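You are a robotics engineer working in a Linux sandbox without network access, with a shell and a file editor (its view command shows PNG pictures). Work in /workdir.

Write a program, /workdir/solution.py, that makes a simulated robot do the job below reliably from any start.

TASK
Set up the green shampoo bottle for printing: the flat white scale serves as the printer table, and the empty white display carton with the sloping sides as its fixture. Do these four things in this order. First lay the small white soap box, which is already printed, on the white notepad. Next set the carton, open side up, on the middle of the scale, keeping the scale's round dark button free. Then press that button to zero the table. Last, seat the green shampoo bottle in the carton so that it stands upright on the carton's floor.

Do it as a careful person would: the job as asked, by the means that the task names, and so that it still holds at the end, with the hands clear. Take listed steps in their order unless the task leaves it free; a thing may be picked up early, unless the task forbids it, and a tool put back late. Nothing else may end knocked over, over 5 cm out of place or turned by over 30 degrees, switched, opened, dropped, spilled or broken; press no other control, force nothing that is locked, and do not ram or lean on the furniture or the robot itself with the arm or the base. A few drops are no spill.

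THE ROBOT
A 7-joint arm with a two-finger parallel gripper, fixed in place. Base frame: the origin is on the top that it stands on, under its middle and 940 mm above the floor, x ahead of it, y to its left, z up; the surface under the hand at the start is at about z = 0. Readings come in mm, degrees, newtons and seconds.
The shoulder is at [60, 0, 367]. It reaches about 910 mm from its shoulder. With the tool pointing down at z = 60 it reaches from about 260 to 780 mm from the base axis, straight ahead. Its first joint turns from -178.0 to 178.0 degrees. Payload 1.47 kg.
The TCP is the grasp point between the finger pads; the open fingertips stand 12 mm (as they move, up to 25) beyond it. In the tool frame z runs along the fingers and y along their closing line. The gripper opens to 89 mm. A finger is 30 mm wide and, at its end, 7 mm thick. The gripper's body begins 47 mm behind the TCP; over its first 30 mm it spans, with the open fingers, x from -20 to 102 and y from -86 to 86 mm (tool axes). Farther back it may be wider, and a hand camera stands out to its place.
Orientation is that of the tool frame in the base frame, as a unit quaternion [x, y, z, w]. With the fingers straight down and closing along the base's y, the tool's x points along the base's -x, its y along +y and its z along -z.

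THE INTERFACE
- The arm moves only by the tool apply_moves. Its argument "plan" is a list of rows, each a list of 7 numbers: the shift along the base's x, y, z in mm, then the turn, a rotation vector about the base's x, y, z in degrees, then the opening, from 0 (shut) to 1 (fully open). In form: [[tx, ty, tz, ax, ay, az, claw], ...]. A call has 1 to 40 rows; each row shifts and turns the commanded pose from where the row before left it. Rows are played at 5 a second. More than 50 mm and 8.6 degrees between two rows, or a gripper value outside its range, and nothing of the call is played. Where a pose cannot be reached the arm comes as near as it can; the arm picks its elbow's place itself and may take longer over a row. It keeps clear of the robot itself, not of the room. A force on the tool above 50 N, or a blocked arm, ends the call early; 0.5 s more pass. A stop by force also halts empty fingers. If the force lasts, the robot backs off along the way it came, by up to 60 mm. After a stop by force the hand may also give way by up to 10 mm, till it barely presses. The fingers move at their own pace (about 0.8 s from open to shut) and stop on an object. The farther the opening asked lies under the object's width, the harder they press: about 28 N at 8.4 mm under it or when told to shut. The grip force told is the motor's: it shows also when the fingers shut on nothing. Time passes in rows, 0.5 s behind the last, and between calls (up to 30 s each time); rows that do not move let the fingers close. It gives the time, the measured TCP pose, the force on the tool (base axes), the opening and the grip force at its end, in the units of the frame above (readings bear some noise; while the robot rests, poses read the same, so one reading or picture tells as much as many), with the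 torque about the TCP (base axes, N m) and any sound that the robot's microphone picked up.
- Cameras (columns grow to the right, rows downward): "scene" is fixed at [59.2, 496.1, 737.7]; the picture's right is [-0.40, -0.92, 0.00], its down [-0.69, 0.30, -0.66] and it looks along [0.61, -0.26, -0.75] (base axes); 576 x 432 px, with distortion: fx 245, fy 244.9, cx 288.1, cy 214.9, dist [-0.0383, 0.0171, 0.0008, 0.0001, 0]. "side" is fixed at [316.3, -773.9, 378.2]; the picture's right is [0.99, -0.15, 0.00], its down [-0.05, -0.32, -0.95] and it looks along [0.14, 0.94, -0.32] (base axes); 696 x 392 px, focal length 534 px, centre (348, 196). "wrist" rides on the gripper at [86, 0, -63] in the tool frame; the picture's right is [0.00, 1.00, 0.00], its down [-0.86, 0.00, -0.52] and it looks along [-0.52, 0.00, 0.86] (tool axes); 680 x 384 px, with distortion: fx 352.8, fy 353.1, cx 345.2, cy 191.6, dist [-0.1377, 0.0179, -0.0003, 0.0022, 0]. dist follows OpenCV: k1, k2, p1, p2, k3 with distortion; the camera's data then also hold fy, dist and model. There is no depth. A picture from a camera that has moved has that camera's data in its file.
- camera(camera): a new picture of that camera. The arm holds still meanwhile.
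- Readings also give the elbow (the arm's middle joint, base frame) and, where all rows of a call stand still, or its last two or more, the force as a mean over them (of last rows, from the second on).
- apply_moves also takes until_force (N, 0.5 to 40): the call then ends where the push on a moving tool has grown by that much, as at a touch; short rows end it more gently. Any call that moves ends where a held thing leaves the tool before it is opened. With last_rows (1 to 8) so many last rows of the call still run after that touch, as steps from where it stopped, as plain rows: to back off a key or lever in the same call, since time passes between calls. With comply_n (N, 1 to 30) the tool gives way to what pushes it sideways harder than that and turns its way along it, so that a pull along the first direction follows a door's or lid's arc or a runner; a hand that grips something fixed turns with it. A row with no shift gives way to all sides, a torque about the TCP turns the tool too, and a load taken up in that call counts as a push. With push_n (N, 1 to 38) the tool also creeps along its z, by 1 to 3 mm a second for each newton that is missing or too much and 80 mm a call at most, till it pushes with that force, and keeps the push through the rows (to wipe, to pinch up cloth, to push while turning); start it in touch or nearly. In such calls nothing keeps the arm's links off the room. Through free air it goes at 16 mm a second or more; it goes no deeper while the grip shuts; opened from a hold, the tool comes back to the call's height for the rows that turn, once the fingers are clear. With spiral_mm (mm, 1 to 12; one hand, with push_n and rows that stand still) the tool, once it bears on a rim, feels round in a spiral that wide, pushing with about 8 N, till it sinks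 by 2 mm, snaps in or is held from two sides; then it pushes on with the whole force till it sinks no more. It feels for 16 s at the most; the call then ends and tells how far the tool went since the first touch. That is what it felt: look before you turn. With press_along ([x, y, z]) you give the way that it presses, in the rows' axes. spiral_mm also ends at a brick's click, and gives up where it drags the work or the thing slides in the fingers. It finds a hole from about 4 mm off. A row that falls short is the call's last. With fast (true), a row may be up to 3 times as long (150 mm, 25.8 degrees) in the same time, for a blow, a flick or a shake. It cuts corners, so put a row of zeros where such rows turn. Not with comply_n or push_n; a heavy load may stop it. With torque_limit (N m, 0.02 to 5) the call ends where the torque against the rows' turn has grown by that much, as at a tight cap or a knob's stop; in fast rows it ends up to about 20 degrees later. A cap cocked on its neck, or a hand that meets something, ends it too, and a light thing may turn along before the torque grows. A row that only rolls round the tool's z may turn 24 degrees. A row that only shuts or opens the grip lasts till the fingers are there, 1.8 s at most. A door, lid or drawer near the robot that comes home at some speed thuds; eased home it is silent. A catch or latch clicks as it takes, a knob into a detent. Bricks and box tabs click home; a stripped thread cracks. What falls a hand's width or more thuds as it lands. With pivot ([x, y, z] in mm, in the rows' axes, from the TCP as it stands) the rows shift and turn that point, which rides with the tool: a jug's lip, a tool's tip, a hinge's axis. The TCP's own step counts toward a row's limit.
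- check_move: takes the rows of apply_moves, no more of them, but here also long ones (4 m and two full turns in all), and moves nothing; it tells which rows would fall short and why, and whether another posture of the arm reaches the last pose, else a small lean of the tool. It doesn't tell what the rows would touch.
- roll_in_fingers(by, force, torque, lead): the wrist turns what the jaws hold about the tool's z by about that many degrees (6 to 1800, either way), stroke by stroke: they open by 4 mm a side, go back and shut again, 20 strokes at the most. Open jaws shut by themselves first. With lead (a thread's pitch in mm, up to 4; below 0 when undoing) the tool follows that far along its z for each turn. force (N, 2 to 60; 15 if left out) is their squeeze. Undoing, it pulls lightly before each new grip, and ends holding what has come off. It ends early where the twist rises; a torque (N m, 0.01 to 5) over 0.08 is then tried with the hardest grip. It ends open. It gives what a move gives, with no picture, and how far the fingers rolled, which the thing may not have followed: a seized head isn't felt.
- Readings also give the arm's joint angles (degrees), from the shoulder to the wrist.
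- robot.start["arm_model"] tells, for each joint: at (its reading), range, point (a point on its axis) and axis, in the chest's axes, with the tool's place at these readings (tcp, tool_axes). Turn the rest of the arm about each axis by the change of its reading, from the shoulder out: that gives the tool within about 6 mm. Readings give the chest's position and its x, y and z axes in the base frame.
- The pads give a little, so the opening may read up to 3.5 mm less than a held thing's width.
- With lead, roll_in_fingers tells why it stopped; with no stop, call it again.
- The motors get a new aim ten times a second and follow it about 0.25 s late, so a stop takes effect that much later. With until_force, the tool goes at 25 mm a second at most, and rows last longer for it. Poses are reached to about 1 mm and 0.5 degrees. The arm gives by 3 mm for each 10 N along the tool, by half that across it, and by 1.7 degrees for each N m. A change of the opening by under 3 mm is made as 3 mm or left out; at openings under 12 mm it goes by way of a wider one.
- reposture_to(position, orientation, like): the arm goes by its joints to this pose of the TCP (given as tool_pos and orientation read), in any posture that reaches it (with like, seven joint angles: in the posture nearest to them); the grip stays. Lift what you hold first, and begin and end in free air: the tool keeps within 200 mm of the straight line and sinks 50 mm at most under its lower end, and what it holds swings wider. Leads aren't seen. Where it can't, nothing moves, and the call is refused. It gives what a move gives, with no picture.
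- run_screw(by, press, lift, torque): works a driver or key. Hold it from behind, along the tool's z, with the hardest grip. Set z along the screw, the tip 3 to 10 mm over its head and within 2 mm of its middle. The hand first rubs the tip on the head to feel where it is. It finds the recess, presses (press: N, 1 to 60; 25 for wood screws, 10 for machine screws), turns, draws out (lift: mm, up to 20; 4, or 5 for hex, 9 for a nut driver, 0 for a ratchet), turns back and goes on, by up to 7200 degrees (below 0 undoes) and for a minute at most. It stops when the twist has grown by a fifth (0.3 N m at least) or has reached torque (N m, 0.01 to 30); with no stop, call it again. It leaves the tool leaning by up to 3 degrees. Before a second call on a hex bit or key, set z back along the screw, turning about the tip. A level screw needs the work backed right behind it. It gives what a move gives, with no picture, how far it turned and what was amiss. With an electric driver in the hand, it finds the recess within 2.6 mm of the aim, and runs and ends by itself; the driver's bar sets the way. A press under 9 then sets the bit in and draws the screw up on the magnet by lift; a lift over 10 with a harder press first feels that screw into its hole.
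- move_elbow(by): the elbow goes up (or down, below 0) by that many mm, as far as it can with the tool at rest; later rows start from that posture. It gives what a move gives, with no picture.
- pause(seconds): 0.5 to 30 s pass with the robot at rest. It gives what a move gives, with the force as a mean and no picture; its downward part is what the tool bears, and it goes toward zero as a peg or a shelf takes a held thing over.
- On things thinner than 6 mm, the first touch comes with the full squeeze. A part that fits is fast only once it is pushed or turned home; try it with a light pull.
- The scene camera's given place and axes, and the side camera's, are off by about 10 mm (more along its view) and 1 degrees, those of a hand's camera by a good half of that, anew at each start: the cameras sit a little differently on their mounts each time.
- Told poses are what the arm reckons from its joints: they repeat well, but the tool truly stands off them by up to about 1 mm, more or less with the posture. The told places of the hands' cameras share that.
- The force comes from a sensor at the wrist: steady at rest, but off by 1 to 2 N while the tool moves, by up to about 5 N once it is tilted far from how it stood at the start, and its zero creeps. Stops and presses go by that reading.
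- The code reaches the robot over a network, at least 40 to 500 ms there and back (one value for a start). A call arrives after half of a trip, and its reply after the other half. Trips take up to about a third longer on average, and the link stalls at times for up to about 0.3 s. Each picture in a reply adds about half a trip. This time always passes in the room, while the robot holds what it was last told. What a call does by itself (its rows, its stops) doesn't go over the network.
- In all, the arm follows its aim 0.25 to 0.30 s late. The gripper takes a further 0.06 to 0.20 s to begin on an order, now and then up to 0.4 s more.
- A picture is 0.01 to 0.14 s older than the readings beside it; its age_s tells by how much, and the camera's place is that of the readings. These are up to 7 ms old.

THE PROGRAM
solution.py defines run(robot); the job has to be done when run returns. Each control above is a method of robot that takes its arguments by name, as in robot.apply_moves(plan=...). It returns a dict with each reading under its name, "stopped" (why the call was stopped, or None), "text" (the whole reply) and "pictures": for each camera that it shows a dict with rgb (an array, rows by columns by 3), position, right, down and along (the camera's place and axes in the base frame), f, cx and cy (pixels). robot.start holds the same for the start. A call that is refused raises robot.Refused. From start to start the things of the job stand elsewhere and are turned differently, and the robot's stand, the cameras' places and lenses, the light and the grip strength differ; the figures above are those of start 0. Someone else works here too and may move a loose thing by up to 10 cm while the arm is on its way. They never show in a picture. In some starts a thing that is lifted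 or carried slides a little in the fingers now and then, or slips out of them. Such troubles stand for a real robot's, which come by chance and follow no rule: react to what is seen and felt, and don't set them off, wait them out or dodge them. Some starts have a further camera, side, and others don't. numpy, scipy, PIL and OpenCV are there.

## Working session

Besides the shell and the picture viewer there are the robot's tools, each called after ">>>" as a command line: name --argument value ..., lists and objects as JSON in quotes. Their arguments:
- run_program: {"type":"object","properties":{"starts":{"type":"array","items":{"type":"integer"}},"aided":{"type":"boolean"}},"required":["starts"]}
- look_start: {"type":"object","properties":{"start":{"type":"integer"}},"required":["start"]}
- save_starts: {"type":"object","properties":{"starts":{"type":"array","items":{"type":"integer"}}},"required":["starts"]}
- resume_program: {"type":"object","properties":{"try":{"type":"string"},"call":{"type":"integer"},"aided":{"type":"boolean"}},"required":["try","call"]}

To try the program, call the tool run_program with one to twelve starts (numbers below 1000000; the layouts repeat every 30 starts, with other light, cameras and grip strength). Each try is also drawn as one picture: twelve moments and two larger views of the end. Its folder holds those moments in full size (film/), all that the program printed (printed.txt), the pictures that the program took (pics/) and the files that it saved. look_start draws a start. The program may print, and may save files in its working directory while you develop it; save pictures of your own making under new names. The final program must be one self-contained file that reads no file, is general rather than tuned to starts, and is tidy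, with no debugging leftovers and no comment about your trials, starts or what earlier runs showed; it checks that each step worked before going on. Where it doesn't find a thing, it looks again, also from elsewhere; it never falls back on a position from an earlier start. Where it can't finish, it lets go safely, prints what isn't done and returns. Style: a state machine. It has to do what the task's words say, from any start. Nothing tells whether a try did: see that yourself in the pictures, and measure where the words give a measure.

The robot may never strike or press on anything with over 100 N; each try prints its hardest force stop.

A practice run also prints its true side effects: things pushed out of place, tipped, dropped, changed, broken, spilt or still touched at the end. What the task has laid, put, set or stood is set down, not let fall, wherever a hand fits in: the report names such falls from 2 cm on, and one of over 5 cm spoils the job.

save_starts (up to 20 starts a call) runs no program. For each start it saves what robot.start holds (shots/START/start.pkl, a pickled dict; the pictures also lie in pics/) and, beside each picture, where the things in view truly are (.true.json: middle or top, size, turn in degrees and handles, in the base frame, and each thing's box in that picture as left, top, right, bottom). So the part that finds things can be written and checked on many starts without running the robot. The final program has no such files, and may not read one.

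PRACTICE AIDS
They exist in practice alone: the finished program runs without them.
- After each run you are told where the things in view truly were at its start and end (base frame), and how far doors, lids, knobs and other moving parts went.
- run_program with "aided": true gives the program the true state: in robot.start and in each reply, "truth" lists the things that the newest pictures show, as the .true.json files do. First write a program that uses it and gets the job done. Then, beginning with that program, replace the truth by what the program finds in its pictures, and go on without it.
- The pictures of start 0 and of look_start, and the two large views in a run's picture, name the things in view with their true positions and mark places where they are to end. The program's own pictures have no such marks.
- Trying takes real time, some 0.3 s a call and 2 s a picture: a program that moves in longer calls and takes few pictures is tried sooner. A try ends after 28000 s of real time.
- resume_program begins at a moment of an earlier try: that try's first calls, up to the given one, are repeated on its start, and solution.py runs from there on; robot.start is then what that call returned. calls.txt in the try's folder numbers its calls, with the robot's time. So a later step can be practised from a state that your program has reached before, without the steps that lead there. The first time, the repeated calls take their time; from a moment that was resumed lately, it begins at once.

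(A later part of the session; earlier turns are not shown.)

```bash
cd /workdir && ls && ls dev | head -80 && wc -l parts/* solution.py && cat parts/4_vision.py
```

```text
__pycache__
dev
parts
pics
runs
shots
solution.py
start0
019_start20.png
019_start22.png
aided_job.py
build.sh
e1.py
e2.py
e3.py
ed.py
f1.py
f2.py
f3.py
f4.py
fault.sh
faults.py
fix0.npy
kin0.py
lib.py
lib2.py
m1.png
m2.png
m3.png
mont.py
mounts.pkl
o1.txt
o2.txt
p1.py
p2.py
p3.py
p4.py
parts_014
parts_018
parts_bak1
parts_final
rep.py
resume.sh
s1.py
s2.py
s3.py
s4.py
s5.py
s6.py
s7.py
sheet.py
solution_027.py
solution_032.py
solution_final_019.py
summ.py
t1.py
t2.py
t3.py
t4.py
t5.py
tr.py
v1.py
v2.py
v3.py
v4.py
v5.py
v6.py
v7.py
v8.py
v9.py
vis0.py
wrap.py
   132 parts/1_head.py
   316 parts/2_shapes.py
   265 parts/3_arm.py
   410 parts/4_vision.py
   241 parts/5_plan.py
   389 parts/6_job.py
  1753 solution.py
  3506 total


# ---------------------------------------------------------------- seeing

def camera_pose(picture):
    pose = frame(picture["position"])
    axes = np.transpose([picture[axis] for axis in ("right", "down", "along")])
    pose[:3, :3] = Rotation.from_matrix(axes).as_matrix()
    return pose


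def ramp(value, low, high):
    return np.clip((value - low) / (high - low), 0.0, 1.0)


def blurred(image, sigma):
    return cv2.GaussianBlur(image, (0, 0), sigma)


def gradients(image):
    return cv2.Sobel(image, -1, 1, 0), cv2.Sobel(image, -1, 0, 1)


class View:
    """One picture of the wrist camera, freed of its lens's distortion."""

    def __init__(self, picture, mount, tool, opening):
        self.told = camera_pose(picture)
        self.pose = self.told @ mount
        height, width = picture["rgb"].shape[:2]
        lens = np.array([(picture["f"], 0, picture["cx"]),
                         (0, picture.get("fy", picture["f"]), picture["cy"]), (0, 0, 1)])
        self.lens = lens + np.outer((0.1 * width, 0.1 * height, 0), (0, 0, 1))
        maps = cv2.initUndistortRectifyMap(lens, np.array(picture.get("dist", np.zeros(5)), float), None, self.lens,
                                           (int(1.2 * width), int(1.2 * height)), cv2.CV_32FC1)
        self.rgb = cv2.remap(np.uint8(picture["rgb"]), *maps, cv2.INTER_LINEAR, borderMode=cv2.BORDER_REPLICATE)
        clear = cv2.remap(np.ones((height, width), np.uint8), *maps, cv2.INTER_NEAREST)
        for side in (-1, 1):
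            finger = np.concatenate([lattice((-17, 17), side * (opening / 2 + np.array([-2, thickness])),
                                             [tip_length(opening) - back]) for back, thickness in ((-1, 9), (55, 14))])
            cv2.fillConvexPoly(clear, cv2.convexHull(self.project(transform(tool, finger)).astype(np.int32)), 0)
        self.clear = cv2.erode(clear, np.ones((7, 7), np.uint8), borderValue=0)
        self.images = {}

    @property
    def eye(self):
        return self.pose[:3, 3]

    def project(self, points):
        matrix = self.lens @ np.linalg.inv(self.pose)[:3]
        return cv2.perspectiveTransform(points.reshape(1, -1, 3), matrix).reshape(*points.shape[:-1], 2)

    @staticmethod
    def sample(image, pixels):
        """The image at pixels (rows, columns, 2); zero outside of it."""
        return np.float32(cv2.remap(image, np.float32(np.clip(pixels, -9, 9999)), None, cv2.INTER_LINEAR))

    def shows(self, points):
        return (self.sample(self.clear, self.project(points)[None])[0] > 0) & (local(self.pose, points)[:, 2] > 30)

    def _edges(self, sigma):
        """Twice the angle of the edge through each pixel, as a vector of length 1 on a clear edge."""
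        red, green, blue = cv2.split(blurred(np.float32(self.rgb), max(0.6 * sigma, 0.9)))
        xx = yy = xy = 0.0
        for channel in (red + green + blue, red - blue, 2 * green - red - blue):
            gx, gy = gradients(channel)
            grain = np.median((gx * gx + gy * gy)[::3, ::3][self.clear[::3, ::3] > 0]) + 0.1
            xx, yy, xy = xx + gx * gx / grain, yy + gy * gy / grain, xy + gx * gy / grain
        window = np.ones((2 * round(sigma) + 3,) * 2, np.uint8)
        strongest = cv2.dilate(xx + yy, window) + 12.0
        return 1.3 * blurred(np.dstack([yy - xx, -2 * xy]) * (self.clear / strongest)[..., None], 0.7 * sigma)

    def _tint(self, kind):
        """How plainly each pixel has the tint, from 0 to 1."""
        red, green, blue = cv2.split(np.log(blurred(np.float32(self.rgb), 1.2) + 8.0))
        clear, grey = self.clear > 0, (red + green + blue) / 3
        greenness, warmth = green - (red + blue) / 2, red - blue
        greenness -= np.median(greenness[clear][::7])
        dark, light = map(float, np.percentile(grey[clear][::7], (10, 90)))
        warmth -= np.median(warmth[clear & (grey >= light)])
        tints = {"green": lambda: ramp(greenness, 0.04, 0.16),
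                 "deep green": lambda: ramp(greenness, 0.15, 0.3) * ramp(warmth, -0.45, -0.25),
                 "olive": lambda: ramp(greenness, 0.06, 0.18) * ramp(warmth, -0.3, -0.12),
                 "red": lambda: ramp(warmth / 2 - greenness, 0.08, 0.35),
                 "blue": lambda: ramp(-warmth, 0.06, 0.18) * ramp(grey, dark + 0.3, dark + 0.6),
                 "dark": lambda: ramp(-grey, -dark - 1.0, -dark - 0.6),
                 "white": lambda: ramp(grey, dark + 0.4, dark + 0.8) * ramp(-np.abs(greenness), -0.12, -0.06)}
        return tints[kind]() * self.clear

    def image(self, kind, sigma):
        """The picture's evidence of one kind, in 255ths so that many can be kept."""
        if (kind, sigma) not in self.images:
            if kind == "edge":
                self.images[kind, sigma] = np.int16(255 * self._edges(sigma))
            elif sigma:
                self.images[kind, sigma] = blurred(self.image(kind, 0), 0.5 * sigma)
            else:
                self.images[kind, sigma] = np.uint8(255 * self._tint(kind))
        return self.images[kind, sigma]

    def response(self, kind, points, directions, blur, distance):
        """How well the picture agrees with each cue point; `blur` is the leeway in mm at `distance`."""
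        sigma = 1.4 ** round(np.log(max(blur * self.lens[0, 0] / distance, 1.0)) / np.log(1.4))
        pixels = self.project(points)
        found = self.sample(self.image(kind, sigma), pixels) / 255
        if kind != "edge":
            return found
        along = self.project(points + np.asarray(directions, points.dtype)) - pixels
        x, y = along[..., 0], along[..., 1]
        return (found[..., 0] * (x * x - y * y) + found[..., 1] * 2 * x * y) / (x * x + y * y + 1e-9)


class Match:
    """Rates poses of a shape near `pose` by the cues that the views should show of it."""

    def __init__(self, shape, pose, views, screens):
        self.parts, self.seen = [], 0.0         # seen: for each cue, how many full views of it there are
        for view in views:
            eye = local(pose, view.eye)
            cues = shape.form(pose).cues(eye)
            own = np.concatenate([cue.points[:, :3] for cue in cues])
            points = transform(pose, own)
            visible = view.shows(points)
            if visible.any():
                visible &= ~shape.hidden(eye, own) & ~hidden_by(screens, view.eye, points)
            masks = np.split(visible, np.cumsum([len(cue.points) for cue in cues])[:-1])
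            self.seen = self.seen + np.array([mask.mean() for mask in masks])
            self.parts += [(view, number, cue, cue.points[mask], np.linalg.norm(eye))
                           for number, (cue, mask) in enumerate(zip(cues, masks)) if mask.any()]
        weights = [cue.weight for cue in cues]
        self.cover = float(np.minimum(self.seen, 1.0) @ weights)
        self.full = max(float(np.minimum(self.seen / 0.3, 1.0) @ weights), 0.75)

    def __call__(self, poses, blur):
        total = np.zeros(len(poses))
        for view, number, cue, points, distance in self.parts:
            directions = points[:, 3:] @ poses[:, :3, :3].transpose(0, 2, 1) if cue.kind == "edge" else None
            found = view.response(cue.kind, transform(poses, points[:, :3]), directions, blur, distance)
            total += cue.weight * found.sum(axis=1) / len(cue.points) / max(self.seen[number], 0.3)
        return total / self.full


# The ways in which a fit may move a thing: shifts along its own x, y, z and turns about them.
FLAT, LEVEL, LYING, LOOSE = (0, 1, 5), (0, 1, 2, 5), (1, 2, 3), (0, 1, 2, 3, 4)


def fit(shape, pose, views, screens, freedom=FLAT, blurs=(4.0, 2.0)):
    """The best matching pose near `pose`, and its match."""
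    freedom = [axis for axis in freedom if axis < 5 or len(shape.yaws) > 1]
    moves = np.array([move for move in product((0, -1, 1), repeat=len(freedom)) if np.count_nonzero(move) <= 2])
    steps = np.zeros((len(moves), 6))
    steps[:, freedom] = moves
    middle, lever = frame((0, 0, shape.size[2] / 2)), np.linalg.norm(shape.size) / 2.5
    for blur in blurs:
        match = Match(shape, pose, views, screens)
        for length in (0.6 * blur, 0.25 * blur):
            nudges = np.tile(np.eye(4), (len(steps), 1, 1))
            nudges[:, :3, :3] = Rotation.from_rotvec(length * steps[:, 3:] / lever).as_matrix()
            nudges = middle @ shifted(nudges, length * steps[:, :3]) @ np.linalg.inv(middle)
            for _ in range(10):
                best = np.argmax(match(pose @ nudges, blur))
                if best == 0:
                    break
                pose = pose @ nudges[best]
    return pose, float(Match(shape, pose, views, screens)(pose[None], 1.8)[0])


def search(shape, views, centre, reach, count=4, cell=4.0):
    """The likeliest poses of the shape on the level of `centre`, within `reach` (x, y) of it."""
    rim = int(max(np.hypot(*transform(posture, shape.corners()).T[:2]).max() for posture in shape.postures) / cell) + 2
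    xs, ys = (cell * np.arange(-(span // cell) - rim, span // cell + rim + 1) for span in reach)
    plane = centre + np.stack(np.broadcast_arrays(xs[None, :], ys[:, None], 0.0), axis=-1)
    rows, columns = len(ys) - 2 * rim, len(xs) - 2 * rim

    @cache
    def evidence(kind, height):
        points = np.float32(plane + (0, 0, height))
        directions = [(1, 0, 0), (0.7, 0.7, 0)] if kind == "edge" else [None]
        total, number = np.zeros((len(directions), *plane.shape[:2])), 0.6
        for view in views:
            above = view.eye[2] - centre[2] - height
            if above > 40:
                total += [view.response(kind, points, way, cell, 1.15 * above) for way in directions]
                number = number + view.sample(view.clear, view.project(points))
        return (total / number).astype(np.float32)

    turns = [frame(yaw=yaw) @ posture for posture, yaw in product(shape.postures, shape.yaws)]
    best, best_turn = np.full((rows, columns), -np.inf, np.float32), np.zeros((rows, columns), int)
    for number, turn in enumerate(turns):
        total = np.zeros_like(best)
        for cue in shape.cues(local(turn, (0, 0, 1000))):
            weights = np.ones((len(cue.points), 1))
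            if cue.kind == "edge":
                along = cue.points[:, 3:] @ turn[:2, :3].T
                angles = np.radians(2 * bearing(along))
                weights = np.c_[np.cos(angles), np.sin(angles)] * np.linalg.norm(along, axis=1, keepdims=True)
            for (x, y, z), shares in zip(transform(turn, cue.points[:, :3]), cue.weight / len(cue.points) * weights):
                i, j = rim + round(y / cell), rim + round(x / cell)
                for share, layer in zip(shares, evidence(cue.kind, 8 * (z // 8) + 3)):
                    cv2.scaleAdd(layer[i:i + rows, j:j + columns], share, total, total)
        best_turn[total > best] = number
        best = np.maximum(best, total)
    peaks = np.argwhere(best == cv2.dilate(best, np.ones((7, 7), np.uint8)))
    peaks = peaks[np.argsort(-best[tuple(peaks.T)])[:count]]
    return [shifted(turns[best_turn[i, j]], plane[rim + i, rim + j]) for i, j in peaks]


def find_panel(views, base, spots):
    """The counter's back panel behind the spots: a dark face over a foot line, a light wall above its top edge.

    Returns a pose with x into the panel, or None."""
    along = np.linspace(-700, 700, 36)

    def panels(headings, distances):
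        poses = np.array([frame(base, heading) @ frame((distance, 0, 0))
                          for heading, distance in product(headings, distances)])
        return poses[transform(np.linalg.inv(poses), spots)[..., 0].max(axis=1) < -10]

    def line(poses, kind, depth, height, blur=7.0):
        """How many points of a level line show the cue, and how many are in view."""
        points = np.float32(transform(poses, lattice([depth], along, [height])))
        found = seen = 0.0
        for view in views:
            shown = view.sample(view.clear, view.project(points)) * (local(view.pose, points)[..., 2] > 0)
            distance = max(view.eye[2] - height, 100.0) + 100.0
            found = found + (shown * view.response(kind, points, poses[:, None, :3, 1], blur, distance)).sum(axis=1)
            seen = seen + shown.sum(axis=1)
        return np.maximum(found, 0.0), seen

    poses = panels(np.arange(-120, 121, 1.5), np.arange(300, 950, 8))
    top = line(poses, "edge", 0, PANEL_HEIGHT)[0] + line(poses, "edge", 20, PANEL_HEIGHT)[0]
    rating = np.sqrt(line(poses, "edge", 0, 0)[0] * top / 2)
    for kind, depth, height in (("dark", 0, 100), ("dark", 0, PANEL_HEIGHT - 50), ("white", 40, PANEL_HEIGHT + 50)):
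        found, seen = line(poses, kind, depth, height)
        rating *= found / (seen + 3.0)
    if rating.max() < 3.0:
        return None
    pose = poses[np.argmax(rating)]
    heading, distance = bearing(pose[:3, 0]), np.linalg.norm(pose[:3, 3] - base)
    poses = panels(heading + np.arange(-3, 3.1, 0.25), distance + np.arange(-32, 15, 2))
    pose = poses[np.argmax(line(poses, "edge", 0, 0, 2.5)[0])]
    poses = np.array([pose @ frame((nearer, 0, 0)) for nearer in (-15, -12, -9, 0)])
    found, _ = line(poses, "edge", 0, 0, 2.5)
    return poses[np.argmax(found >= 0.75 * found[-1])]      # of two lines side by side, the nearer is the foot


def calibrate(views, scale, mount):
    """The camera's true seat against its told one, from how the scale shows in each view.

    Returns that correction and the scale's pose, or None if too few views agree."""
    corners = lattice((-85, 85), (-110, 110), [18])

    def unpack(x):
        seat = frame(x[:3])
        seat[:3, :3] = Rotation.from_rotvec(x[3:6], degrees=True).as_matrix()
        return seat, frame((x[6], x[7], 0.0), x[8])

    x = np.r_[np.concatenate(step_between(np.eye(4), mount)), scale[:2, 3], bearing(scale[:3, 0])]
    for reach in (24.0, 8.0, 0.0):
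        sightings = []
        for view in views:
            if Match(SCALE, scale, [view], STAND).cover > 0.65:
                guess = search(SCALE, [view], scale[:3, 3], (reach, reach), count=1, cell=3.0)[0] if reach else scale
                pose, match = fit(SCALE, guess, [view], STAND, LEVEL, blurs=(3.0, 1.5, 0.8))
                if match > SCALE.convincing and apart(pose, scale)[1] < 8.0:
                    sightings.append((view, view.project(transform(pose, corners))))
        if len(sightings) < 2:
            return None

        def misfit(x):
            seat, pose = unpack(x)
            for view in views:
                view.pose = view.told @ seat
            gaps = [view.project(transform(pose, corners)) - pixels for view, pixels in sightings]
            return np.r_[np.ravel(gaps), x[:3] / 10.0, x[3:6] / 1.2]

        x = least_squares(misfit, x, loss="soft_l1", f_scale=0.7).x
        mount, scale = unpack(x)
    return mount, scale


def reads_zero(view, scale):
    """Whether the scale's display shows "0 g" in the view."""
    xs, ys = np.meshgrid(np.arange(-28, 28.1, 0.5), np.arange(-9, 9.6, 0.5))
    points = transform(scale, np.dstack([xs, ys, 0 * xs]) + SCALE.display)
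    ink = -view.sample(view.rgb, view.project(points)).mean(axis=2)
    zero = 4 * np.abs(np.hypot((xs + 9.7) / 3.9, (ys - 2.0) / 6.3) - 1)
    bowl = 4 * np.abs(np.hypot((xs - 8.3) / 3.8, (ys - 0.5) / 4.8) - 1)
    stem = np.hypot(xs - 12.3, np.maximum(np.abs(ys + 0.5) - 5.5, 0))
    tail = np.hypot(np.maximum(np.abs(xs - 8.5) - 2.5, 0), ys + 8)
    drawn = np.float32(np.exp(-(np.min([zero, bowl, stem, tail], axis=0) / 1.6) ** 2))
    ink, drawn = (image - blurred(image, 8) for image in (ink, drawn))
    return cv2.matchTemplate(ink, drawn[2:-2, 3:-3], cv2.TM_CCOEFF_NORMED).max() > 0.6


class Eyes:
    """Keeps the room up to date from the wrist camera's pictures."""

    AHEAD, ALL_ROUND = np.array([500.0, 0.0, 0.0]), (680.0, 880.0)      # a search of the whole counter
    NEARBY = (140.0, 140.0)
    ENOUGH_COVER = 0.45

    def __init__(self, mover, room, base):
        self.mover, self.room, self.base = mover, room, base
        self.mount = np.eye(4)

    def view(self):
        return View(self.mover.picture(), self.mount, self.mover.pose, self.mover.opening)

    def align(self, views, guess):
        """Find out how the camera sits, and with it where the scale is. Returns whether that worked."""
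        result = calibrate(views, guess, self.mount)
        if result:
            self.mount, self.room.poses[SCALE] = result
        for view in views:
            view.pose = view.told @ self.mount
        return result is not None

    def on_counter(self, pose):
        behind = self.room.panel is not None and local(self.room.panel, pose[:3, 3])[0] > 0
        return not behind and 150 < np.linalg.norm(pose[:3, 3] - self.base) < 1150

    def fitted(self, shape, views, guess):
        """The best resting pose near the guess and its match, which is 0 if too little of it is in view."""
        screens, results = self.room.screens(shape), []
        if shape.form(guess) is FALLEN_BOTTLE:
            guess, match = fit(shape, guess, views, screens, LOOSE if len(views) > 1 else LYING, (6.0, 3.0, 1.5))
            results.append((guess, match * (shape.form(guess) is FALLEN_BOTTLE)))
        if shape.form(guess) is shape:
            at_an_edge = sum(apart(self.room.settled(shape, guess), self.room.settled(shape, guess, 20.0))) > 1.0
            for slack in (0.0, 20.0)[:1 + at_an_edge]:
                pose, _ = fit(shape, self.room.settled(shape, guess, slack), views, screens)
                results.append(fit(shape, self.room.settled(shape, pose, slack), views, screens, blurs=(2.0, 1.2)))
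        pose, match = max(results, key=lambda pair: pair[1])
        return pose, match * (Match(shape, pose, views, screens).cover >= self.ENOUGH_COVER)

    def candidates(self, shape, views, centre=AHEAD, reach=ALL_ROUND):
        """Convincing poses of the thing within `reach` of `centre`, with their matches, the best first."""
        def sightings(form, centre):
            guesses = [guess for guess in search(form, views, centre, reach, count=12) if self.on_counter(guess)]
            found = [self.fitted(shape, views, guess) for guess in guesses[:3 if reach == self.NEARBY else 6]]
            return sorted((pair for pair in found if pair[1] >= form.convincing), key=lambda pair: -pair[1])

        found = sightings(shape, centre)
        if not found and shape is BOTTLE and len(views) > 1:
            found = sightings(FALLEN_BOTTLE, centre * (1, 1, 0))
        return found

    def find(self, shape, views):
        """Fix the thing's pose where it was or nearby. Returns whether it was found."""
        was = self.room[shape]
        pose, match = self.fitted(shape, views, was)
        for other, its_match in self.candidates(shape, views, was[:3, 3], self.NEARBY)[:1]:
            if its_match > match + (0.25 if match >= shape.form(pose).convincing else 0.08):
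                pose, match = other, its_match
        found = match >= 0.8 * shape.convincing
        if found:
            self.room.poses[shape] = pose
        return found

    def missing(self, shape, views):
        """Whether the views take in the thing's place and do not show it there."""
        pose = self.room[shape]
        views = [view for view in views if angle_between(view.eye - pose[:3, 3], UP) < 58]
        if not views:
            return False
        match = Match(shape, pose, views, self.room.screens(shape))
        return match.cover >= 0.6 and match(pose[None], 4.0)[0] < 0.5 * shape.convincing

    def unmoved(self, shape, view):
        """Whether the thing is still about where it was, as far as the view can tell."""
        was = self.room[shape]
        if not self.find(shape, [view]):
            return not self.missing(shape, [view])
        now, screens = self.room[shape], self.room.screens(shape)
        distance, angle = apart(was, now)
        if distance < 10.0 and angle < 8.0:
            self.room.poses[shape] = partway(was, now, 0.5)
            return True
        old, new = (Match(shape, pose, [view], screens)(pose[None], 3.0)[0] for pose in (was, now))
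        if new < old + 0.12:
            self.room.poses[shape] = was
        return self.room[shape] is was

    def shows_zero(self, view):
        return reads_zero(view, self.fitted(SCALE, [view], self.room[SCALE])[0])

    def glance(self, views, but):
        """Follow the other things in the views that have been moved."""
        for shape in list(self.room.poses):
            if shape is not but and self.missing(shape, views):
                self.find(shape, views)

    def take_stock(self, views):
        """Look over the whole counter for whatever is not yet known."""
        if SCALE not in self.room:
            guesses = search(SCALE, views, self.AHEAD, self.ALL_ROUND, cell=6.0)
            if not any(self.align(views, guess) for guess in guesses):
                return
        for shape in (SPRAYER, BOTTLE, CARTON, NOTEPAD, SOAP):
            if shape not in self.room:
                found = self.candidates(shape, views)
                if shape is SOAP:   # being just printed, it is likeliest to lie on the printer table
                    pan = transform(self.room[SCALE], [SCALE.pan])[0]
                    found += [(pose, match + 0.1) for pose, match in self.candidates(shape, views, pan, self.NEARBY)]
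                if found:
                    self.room.poses[shape] = max(found, key=lambda pair: pair[1])[0]
        if self.room.panel is None:
            spots = [self.room[shape][:3, 3] for shape in (SCALE, CARTON, BOTTLE) if shape in self.room]
            self.room.panel = find_panel(views, self.base, spots)
```

```bash
cd /workdir && cat dev/s7.py dev/lib2.py dev/ed.py dev/build.sh
```

```text
exec(open('/workdir/dev/lib2.py').read())
from multiprocessing import Pool
def one(a):
    run,sl=a; P=pics(run); T=truths(run); views=[pview(j) for j in P[sl]]
    ey=Eyes(None,Room(),np.array([60.,0,0])); tr=[];fa=[]
    for g in search(SCALE,views,Eyes.AHEAD,Eyes.ALL_ROUND,count=16,cell=6.0):
        for v in views: v.pose=v.told
        r=calibrate(views,g,np.eye(4))
        if r is None: continue
        p=r[1]; M=Match(SCALE,p,views,STAND); m=M(p[None],1.8)[0]; parts=M.parts; per=[]
        for k,cue in enumerate(SCALE.marks):
            M.parts=[x for x in parts if x[1]==k]; per.append(M(p[None],1.8)[0]*M.full/cue.weight)
        (tr if apart(p,T[SCALE])[0]<25 and apart(p,T[SCALE])[1]<5 else fa).append(f'{m:.2f} {np.array(per)} seen {M.seen[0]:.1f} mt {np.linalg.norm(r[0][:3,3]):.0f} at {p[:2,3].round()}')
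    return f"{int(run.split('start')[1])%30:2d} T {[t.split(' at')[0] for t in tr[:1]]} F {sorted(fa)[::-1][:1]}"
if __name__=='__main__':
    jobs=[(r,slice(1,11)) for r in runs('033,036,037,038')]+[('038_start107115',s) for s in (slice(11,23),slice(23,33),slice(33,45))]
    with Pool(2) as p: print('\n'.join(p.map(one,jobs)))
exec(open('/workdir/dev/lib.py').read())
import json
CAM=None
def pics(run):
    out=[]
    for p in sorted(glob.glob(f'/workdir/runs/{run}/pics/*_wrist.png')):
        j=json.load(open(p[:-3]+'json')); j['rgb']=cv2.imread(p)[...,::-1].copy(); out.append(j)
    return out
d=pickle.load(open('/workdir/shots/0/start.pkl','rb')); p0=frame(d['tool_pos']); p0[:3,:3]=Rotation.from_quat(d['orientation']).as_matrix(); CAM=np.linalg.inv(p0)@camera_pose(d['pictures']['wrist'])
def pview(j,mount=np.eye(4),opening=89.): return View(j,mount,camera_pose(j)@np.linalg.inv(CAM),opening)
sys.path.insert(0,'/workdir/dev'); from tr import truth as _truth,R2
def truths(run):
    th=_truth(int(run.split('start')[1].split('_')[0])%30); sb=th['soap box']
    T={SCALE:frame((*(np.array(sb['centre'][:2])-R2(sb['yaw'])@[0,18]),0),sb['yaw'])}
    for n,sh in {'returns pad':NOTEPAD,'soap box':SOAP,'display carton':CARTON,'shampoo bottle':BOTTLE}.items(): T[sh]=tpose(th[n])
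    T[SPRAYER]=T[SCALE]@frame((290,50,0),100); return T
def runs(prefixes): return [os.path.basename(f) for f in sorted(glob.glob('/workdir/runs/*')) if os.path.basename(f)[:3] in prefixes.split(',')]
NEW='026,032,033,035,036,037,038'
H,S,A,V,P,J=['/workdir/parts/'+n for n in ('1_head.py','2_shapes.py','3_arm.py','4_vision.py','5_plan.py','6_job.py')]
def sub(path, old, new):
    s=open(path).read(); assert s.count(old)==1,(path,old,s.count(old)); open(path,'w').write(s.replace(old,new))
def cut(path, start, end, new):
    s=open(path).read(); assert s.count(start)==1,(path,start,s.count(start)); a=s.index(start); b=len(s) if end is None else s.index(end,a+1); open(path,'w').write(s[:a]+new+s[b:])
cd /workdir; cat parts/[1-6]_*.py > solution.py; [ "$1" = dev ] && cat dev/wrap.py >> solution.py; python -m py_compile solution.py; wc -l solution.py
```

```bash
cd /workdir && cat parts/6_job.py
```

```text
# ---------------------------------------------------------------- the job

STEPS = {SOAP: "lay the soap box on the notepad",
         CARTON: "set the carton on the middle of the scale",
         SCALE: "press the scale's button",
         BOTTLE: "seat the shampoo bottle in the carton"}
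NEEDED = (SCALE, NOTEPAD, SOAP, CARTON, BOTTLE)
TRIES_PER_STEP = 9
MOST_SETBACKS = 30
DEEPEST_SAG = 36.0      # a thing that has sunk farther than this is out of the fingers

# Each sweep looks round from rings about the base: the hand's radius, height, tilt and bearings.
# The rings are tight because the wall has not been seen yet.
SWEEPS = (((405, 735, 44, (-68, -34, 0, 34, 68)), (355, 570, 15, (80, 40, 0, -40, -80))),
          ((415, 775, 52, (-72, -44, -15, 15, 44, 72)), (380, 650, 29, (76, 52, 18, -18, -52, -76))))


class State(Enum):
    SURVEY = auto()
    CHOOSE = auto()
    PLAN = auto()
    APPROACH = auto()
    GRASP = auto()
    CARRY = auto()
    SET_DOWN = auto()
    CHECK = auto()
    ZERO = auto()
    REVIEW = auto()
    RECOVER = auto()
    RETIRE = auto()
    END = auto()


class Job:
    """The state machine. Each state is a method that returns the next state or raises a Setback."""

    def __init__(self, robot):
        self.mover, self.arm, self.room = Mover(robot), Arm(robot.start), Room()
        camera = np.linalg.inv(self.mover.pose) @ camera_pose(robot.start["pictures"]["wrist"])
        self.planner = Planner(self.arm, self.room, camera)
        self.eyes = Eyes(self.mover, self.room, self.arm.base)
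        self.done, self.tries, self.setbacks = set(), Counter(), 0
        self.placed = set()         # the things that the hand has set down at their seats
        self.subject = None         # the thing that the step in hand is about
        self.transfer = None
        self.bottles_place = None   # where the bottle stood, and is parked if it is in the way
        self.parking = False
        self.engaged = False        # whether the hand is down at the subject
        self.holding = False
        self.trail = []             # the way that the held thing came
        self.shunned = []           # grasps that came to nothing in this step

    def run(self):
        state = State.SURVEY
        while state is not State.END:
            try:
                state = getattr(self, state.name.lower())()
            except Exception as setback:    # whatever went wrong, the hand has to let go safely
                print(f"{state.name}: {setback}")
                self.setbacks += 1
                state = State.RECOVER if self.setbacks < MOST_SETBACKS else State.RETIRE

    # ---- states

    def survey(self):
        """Look over the counter until everything is found."""
        for rings in SWEEPS:
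            views = self.sweep(rings)
            self.eyes.take_stock(views)
            if all(shape in self.room for shape in (*NEEDED, SPRAYER)) and self.room.panel is not None:
                break
        lacking = [shape.name for shape in NEEDED if shape not in self.room]
        if lacking:
            raise Setback("not found: " + ", ".join(lacking))
        close = self.locate(SCALE)
        self.eyes.align(views + close, self.room[SCALE])
        return State.CHOOSE

    def choose(self):
        """Pick the first step that is not done."""
        if any(shape not in self.room for shape in NEEDED):
            self.tries[State.SURVEY] += 1
            return State.SURVEY if self.tries[State.SURVEY] < 2 else State.RETIRE
        self.drop_undone()
        self.subject = next((shape for shape in STEPS if shape not in self.done), None)
        if self.subject is None:
            return State.REVIEW
        bottle_is_up = self.bottles_place is not None and self.room[BOTTLE][2, 3] > CARTON.floor / 2
        self.parking = bottle_is_up and self.subject in (CARTON, SCALE)
        if self.parking:
            self.subject = BOTTLE
        self.tries[self.subject] += 1
        if self.tries[self.subject] > TRIES_PER_STEP:
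            return State.RETIRE
        return State.ZERO if self.subject is SCALE else State.PLAN

    def plan(self):
        """Look closely at the subject and at its support, and work out the transfer."""
        shape = self.subject
        self.locate(shape.support)
        self.locate(shape)
        if self.drop_undone():
            return State.CHOOSE
        if shape in self.placed and not self.parking and self.room.misfit(shape) <= 1.0:
            self.done.add(shape)
            return State.CHOOSE
        support, seats = self.destination(), shape.seats()
        if shape is CARTON:     # its low front is the bottle's way in
            toward = unit(self.room[BOTTLE][:3, 3] - support[:3, 3])
            seats = [(seat, cost + 15.0 * (support @ seat)[:3, 1] @ toward) for seat, cost in seats]
        self.transfer = next(self.planner.transfers(shape, support, seats, self.mover.joints, self.shunned), None)
        if self.transfer is None:
            self.tries[shape] += 3
            raise Setback(f"no way to bring the {shape} to the {shape.support}")
        return State.APPROACH

    def approach(self):
        """Bring the open fingers round the subject, making sure on the way that it is still there."""
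        near, hover = self.transfer.way_out
        self.shunned.append(self.at_subject())
        if not self.travel(hover, self.transfer.grasp.opening):
            raise Setback(f"no clear way to the {self.subject}")
        self.confirm(self.subject)
        self.engaged = True
        self.mover.ease([near])
        self.confirm(self.subject)
        self.mover.ease([self.at_subject()])
        return State.GRASP

    def grasp(self):
        """Close the fingers; their opening tells whether they hold it."""
        self.mover.set_grip(0.0)
        if not self.grips():
            raise Setback(f"the fingers did not close on the {self.subject}")
        if self.subject is BOTTLE and self.bottles_place is None:
            self.bottles_place = self.room[BOTTLE]
        self.placed.discard(self.subject)
        self.holding, self.trail = True, [self.mover.aim]
        return State.CARRY

    def carry(self):
        """Take it low over the counter to above its seat."""
        shape, mover = self.subject, self.mover
        ways = self.planner.carry_ways(shape, self.transfer.grasp, mover.aim, mover.joints, self.at_seat())
        way = next(filter(mover.allows, ways), None)
        if way is None:
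            raise Setback(f"no way to carry the {shape}")
        self.trail += way
        mover.go(way[:1], mm=12)
        mover.go(way, mm=20, degrees=5)
        self.check_grip()
        self.confirm(shape.support)
        return State.SET_DOWN

    def set_down(self):
        """Lower it by feel, let go and draw back."""
        height = self.lower(self.at_seat())
        self.check_grip()
        if height > DEEPEST_SAG:
            raise Setback(f"something is under the {self.subject}")
        self.release()
        self.placed.add(self.subject)
        self.withdraw()
        return State.CHECK

    def check(self):
        """See whether it sits as it should."""
        shape = self.subject
        views = self.locate(shape)
        self.eyes.find(shape.support, views)
        if not self.parking:
            if self.room.misfit(shape) > 1.0:
                raise Setback(f"the {shape} does not sit well on the {shape.support}")
            self.done.add(shape)
        self.shunned.clear()
        return State.CHOOSE

    def zero(self):
        """Press the scale's button and read the display."""
        mover = self.mover
        if self.tries[SCALE] > 1:
            self.locate(CARTON)
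            self.locate(SCALE)
        if self.drop_undone():
            return State.CHOOSE
        touch, way = next(self.planner.presses(mover.joints), (None, None))
        if touch is None or not self.travel(way[-1], 0.0):
            raise Setback("no clear way to the scale's button")
        in_scale = np.linalg.inv(self.room[SCALE]) @ touch
        self.confirm(SCALE, CARTON)
        touch = self.room[SCALE] @ in_scale
        self.engaged = True
        mover.ease([way[0], shifted(touch, (0, 0, 8))])
        mover.follow([shifted(touch, (0, 0, -9))], mm=1.2, until_force=min(6 + 3 * self.tries[SCALE], 18))
        mover.go([shifted(touch, (0, 0, 8)), *way], mm=15)
        self.engaged = False
        if not self.shows_zero():
            raise Setback("the scale does not show zero")
        self.done.add(SCALE)
        return State.CHOOSE

    def review(self):
        """See whether every step still holds."""
        for shape in (SOAP, CARTON):
            views = self.locate(shape)
            self.eyes.find(shape.support, views)
        self.eyes.find(BOTTLE, views)
        return State.CHOOSE if self.drop_undone() else State.RETIRE

    def recover(self):
        """Free the hand, so that the step can begin anew."""
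        self.let_go()
        return State.CHOOSE

    def retire(self):
        """Take the hand well clear, and tell how the job stands."""
        try:
            self.let_go()
            self.travel(self.arm.outlook(400, 460, 10, bearing(self.mover.aim[:3, 3] - self.arm.base)))
        except Exception as setback:
            print(f"{State.RETIRE.name}: {setback}")
        undone = [words for shape, words in STEPS.items() if shape not in self.done]
        print("Not done: " + "; ".join(undone) + "." if undone else "Done.")
        return State.END

    # ---- what holds

    def drop_undone(self):
        """Take back the steps that no longer hold, and tell if there were any. A carton set anew is zeroed anew."""
        undone = {shape for shape in self.done if shape.support and self.room.misfit(shape) > 1.7}
        self.done -= undone | ({SCALE, BOTTLE} if CARTON in undone else set())
        return bool(undone)

    def grips(self):
        width = self.transfer.grasp.width
        return max(width - 5.0, 0.4 * width) < self.mover.opening < width + 5.0

    def check_grip(self):
        self.note_load()
        if not self.grips():
            raise Setback(f"the {self.subject} has slipped out")

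    def shows_zero(self):
        display, views = transform(self.room[SCALE], [SCALE.display])[0], [self.eyes.view()]
        while not self.eyes.shows_zero(views[-1]):
            if len(views) == 3:
                return False
            views.append(self.look(SCALE, display, 250, views))
        return True

    # ---- looking

    def sweep(self, rings):
        mover = self.mover
        if mover.aim[2, 3] < 420:
            raised = shifted(mover.aim, (0, 0, min(430 - mover.aim[2, 3], 200)))
            mover.follow([raised, self.planner.drawn_in(raised, 520)])
        side, views = np.copysign(1, -bearing(mover.aim[:3, 3] - self.arm.base)), []
        for radius, height, tilt, bearings in rings:
            for heading in side * np.array(bearings):
                if self.travel(self.arm.outlook(radius, height, tilt, heading)):
                    views.append(self.eyes.view())
        if not views:
            raise Setback("no place from which to look round")
        return views

    def look(self, shape, target, distance, earlier=()):
        """A view of a point of the thing, from elsewhere than the earlier views."""
        eyes, slant = [view.eye for view in earlier], 30.0 if shape is BOTTLE or earlier else 15.0
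        for pose in self.planner.viewpoints(self.mover.joints, target, distance, shape, eyes, slant):
            if self.travel(pose):
                return self.eyes.view()
        raise Setback(f"no place from which to see the {shape}")

    def inspect(self, shape):
        """Fix the thing's pose from two close views, trying further ones if need be. Returns them, or None."""
        views = []
        for distance in (330, 330, 420, 420):
            aimed = shape.middle(self.room[shape])
            views.append(self.look(shape, aimed, distance, views))
            found = self.eyes.find(shape, views[-2:])
            if found and len(views) > 1 and np.linalg.norm(shape.middle(self.room[shape]) - aimed) < 25:
                self.eyes.glance(views[-2:], but=shape)
                return views[-2:]
        return None

    def locate(self, shape):
        """Inspect the thing where it was last seen; if it is not there, search the whole counter."""
        views, last_seen = self.inspect(shape), self.room[shape]
        for rings in SWEEPS:
            for pose, _ in [] if views else self.eyes.candidates(shape, self.sweep(rings))[:2]:
                self.room.poses[shape] = pose
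                views = self.inspect(shape)
                if views:
                    break
        if not views:
            self.room.poses[shape] = last_seen
            self.tries[self.subject] += 3
            raise Setback(f"the {shape} is not to be found")
        return views

    def confirm(self, *shapes):
        view = self.eyes.view()
        for shape in shapes:
            if not self.eyes.unmoved(shape, view):
                raise Setback(f"the {shape} has been moved")

    # ---- moving

    def at_subject(self):
        return self.room[self.subject] @ self.transfer.grasp.pose

    def destination(self):
        """The frame in which the subject's seats lie."""
        if self.parking:
            return shifted(self.bottles_place, (0, 0, -CARTON.floor))
        return self.room[self.subject.support]

    def at_seat(self):
        return self.destination() @ self.transfer.seat @ self.transfer.grasp.pose

    def note_load(self):
        self.room.poses[self.subject] = self.mover.pose @ np.linalg.inv(self.transfer.grasp.pose)

    def travel(self, goal, opening=FULL_OPENING):
        """Go to the goal through free air and mend the arm's posture there. Returns whether there was a way."""
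        mover = self.mover
        ways = self.planner.free_ways(mover.aim, mover.joints, goal, max(opening, mover.opening))
        way = next(filter(mover.allows, ways), None)
        if way is None:
            return False
        mover.grip = opening
        mover.go(way)
        (planned,), _ = self.arm.posture(goal[None])
        if np.abs(planned - mover.joints).max() > 25:
            if self.planner.swing_is_clear(mover.joints, planned, opening):
                mover.take_posture(planned)
            else:
                mover.raise_elbow()
        return True

    def lower(self, end):
        """Lower the held thing until it is felt to stand. Returns how far above `end` the tool then is."""
        mover, touch = self.mover, self.subject.touch
        mover.follow([shifted(end, (0, 0, 12))], mm=5, until_force=touch)
        for _ in range(4):      # an early touch counts only once it is felt again
            before = mover.pose[2, 3]
            if not self.grips():
                break
            mover.follow([shifted(end, (0, 0, -24))], mm=2, until_force=touch)
            if mover.pose[2, 3] < end[2, 3] + 4.0 or mover.pose[2, 3] > before - 2.0:
                break
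        return mover.pose[2, 3] - end[2, 3]

    def release(self):
        self.note_load()
        if not self.room.fallen(self.subject):
            self.room.poses[self.subject] = self.room.settled(self.subject, self.room[self.subject])
        if self.grips():
            self.mover.set_grip(self.transfer.grasp.release)
        self.holding = False

    def withdraw(self):
        mover, shape = self.mover, self.subject
        way = self.planner.way_out(mover.aim, mover.joints, mover.opening, shape, shape.middle(self.room[shape]))
        clear = backed_off(mover.aim)
        mover.follow(way or [clear, self.planner.drawn_in(clear, clear[2, 3] + 50)], mm=20)
        self.engaged = False

    def let_go(self):
        """Put a held thing back where it came from, and take the hand away."""
        mover = self.mover
        if self.holding and self.grips():
            reached = int(np.argmin([sum(apart(pose, mover.aim)) for pose in self.trail]))
            if reached:
                mover.follow(self.trail[reached:0:-1], mm=20, degrees=5)
            self.lower(shifted(mover.aim, (0, 0, self.trail[0][2, 3] - mover.aim[2, 3])))
        if self.holding:
            self.release()
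        elif self.engaged and self.subject is not SCALE and mover.grip == 0.0:
            mover.set_grip(self.transfer.grasp.opening)
        if self.engaged:
            self.withdraw()


def run(robot):
    Job(robot).run()
```

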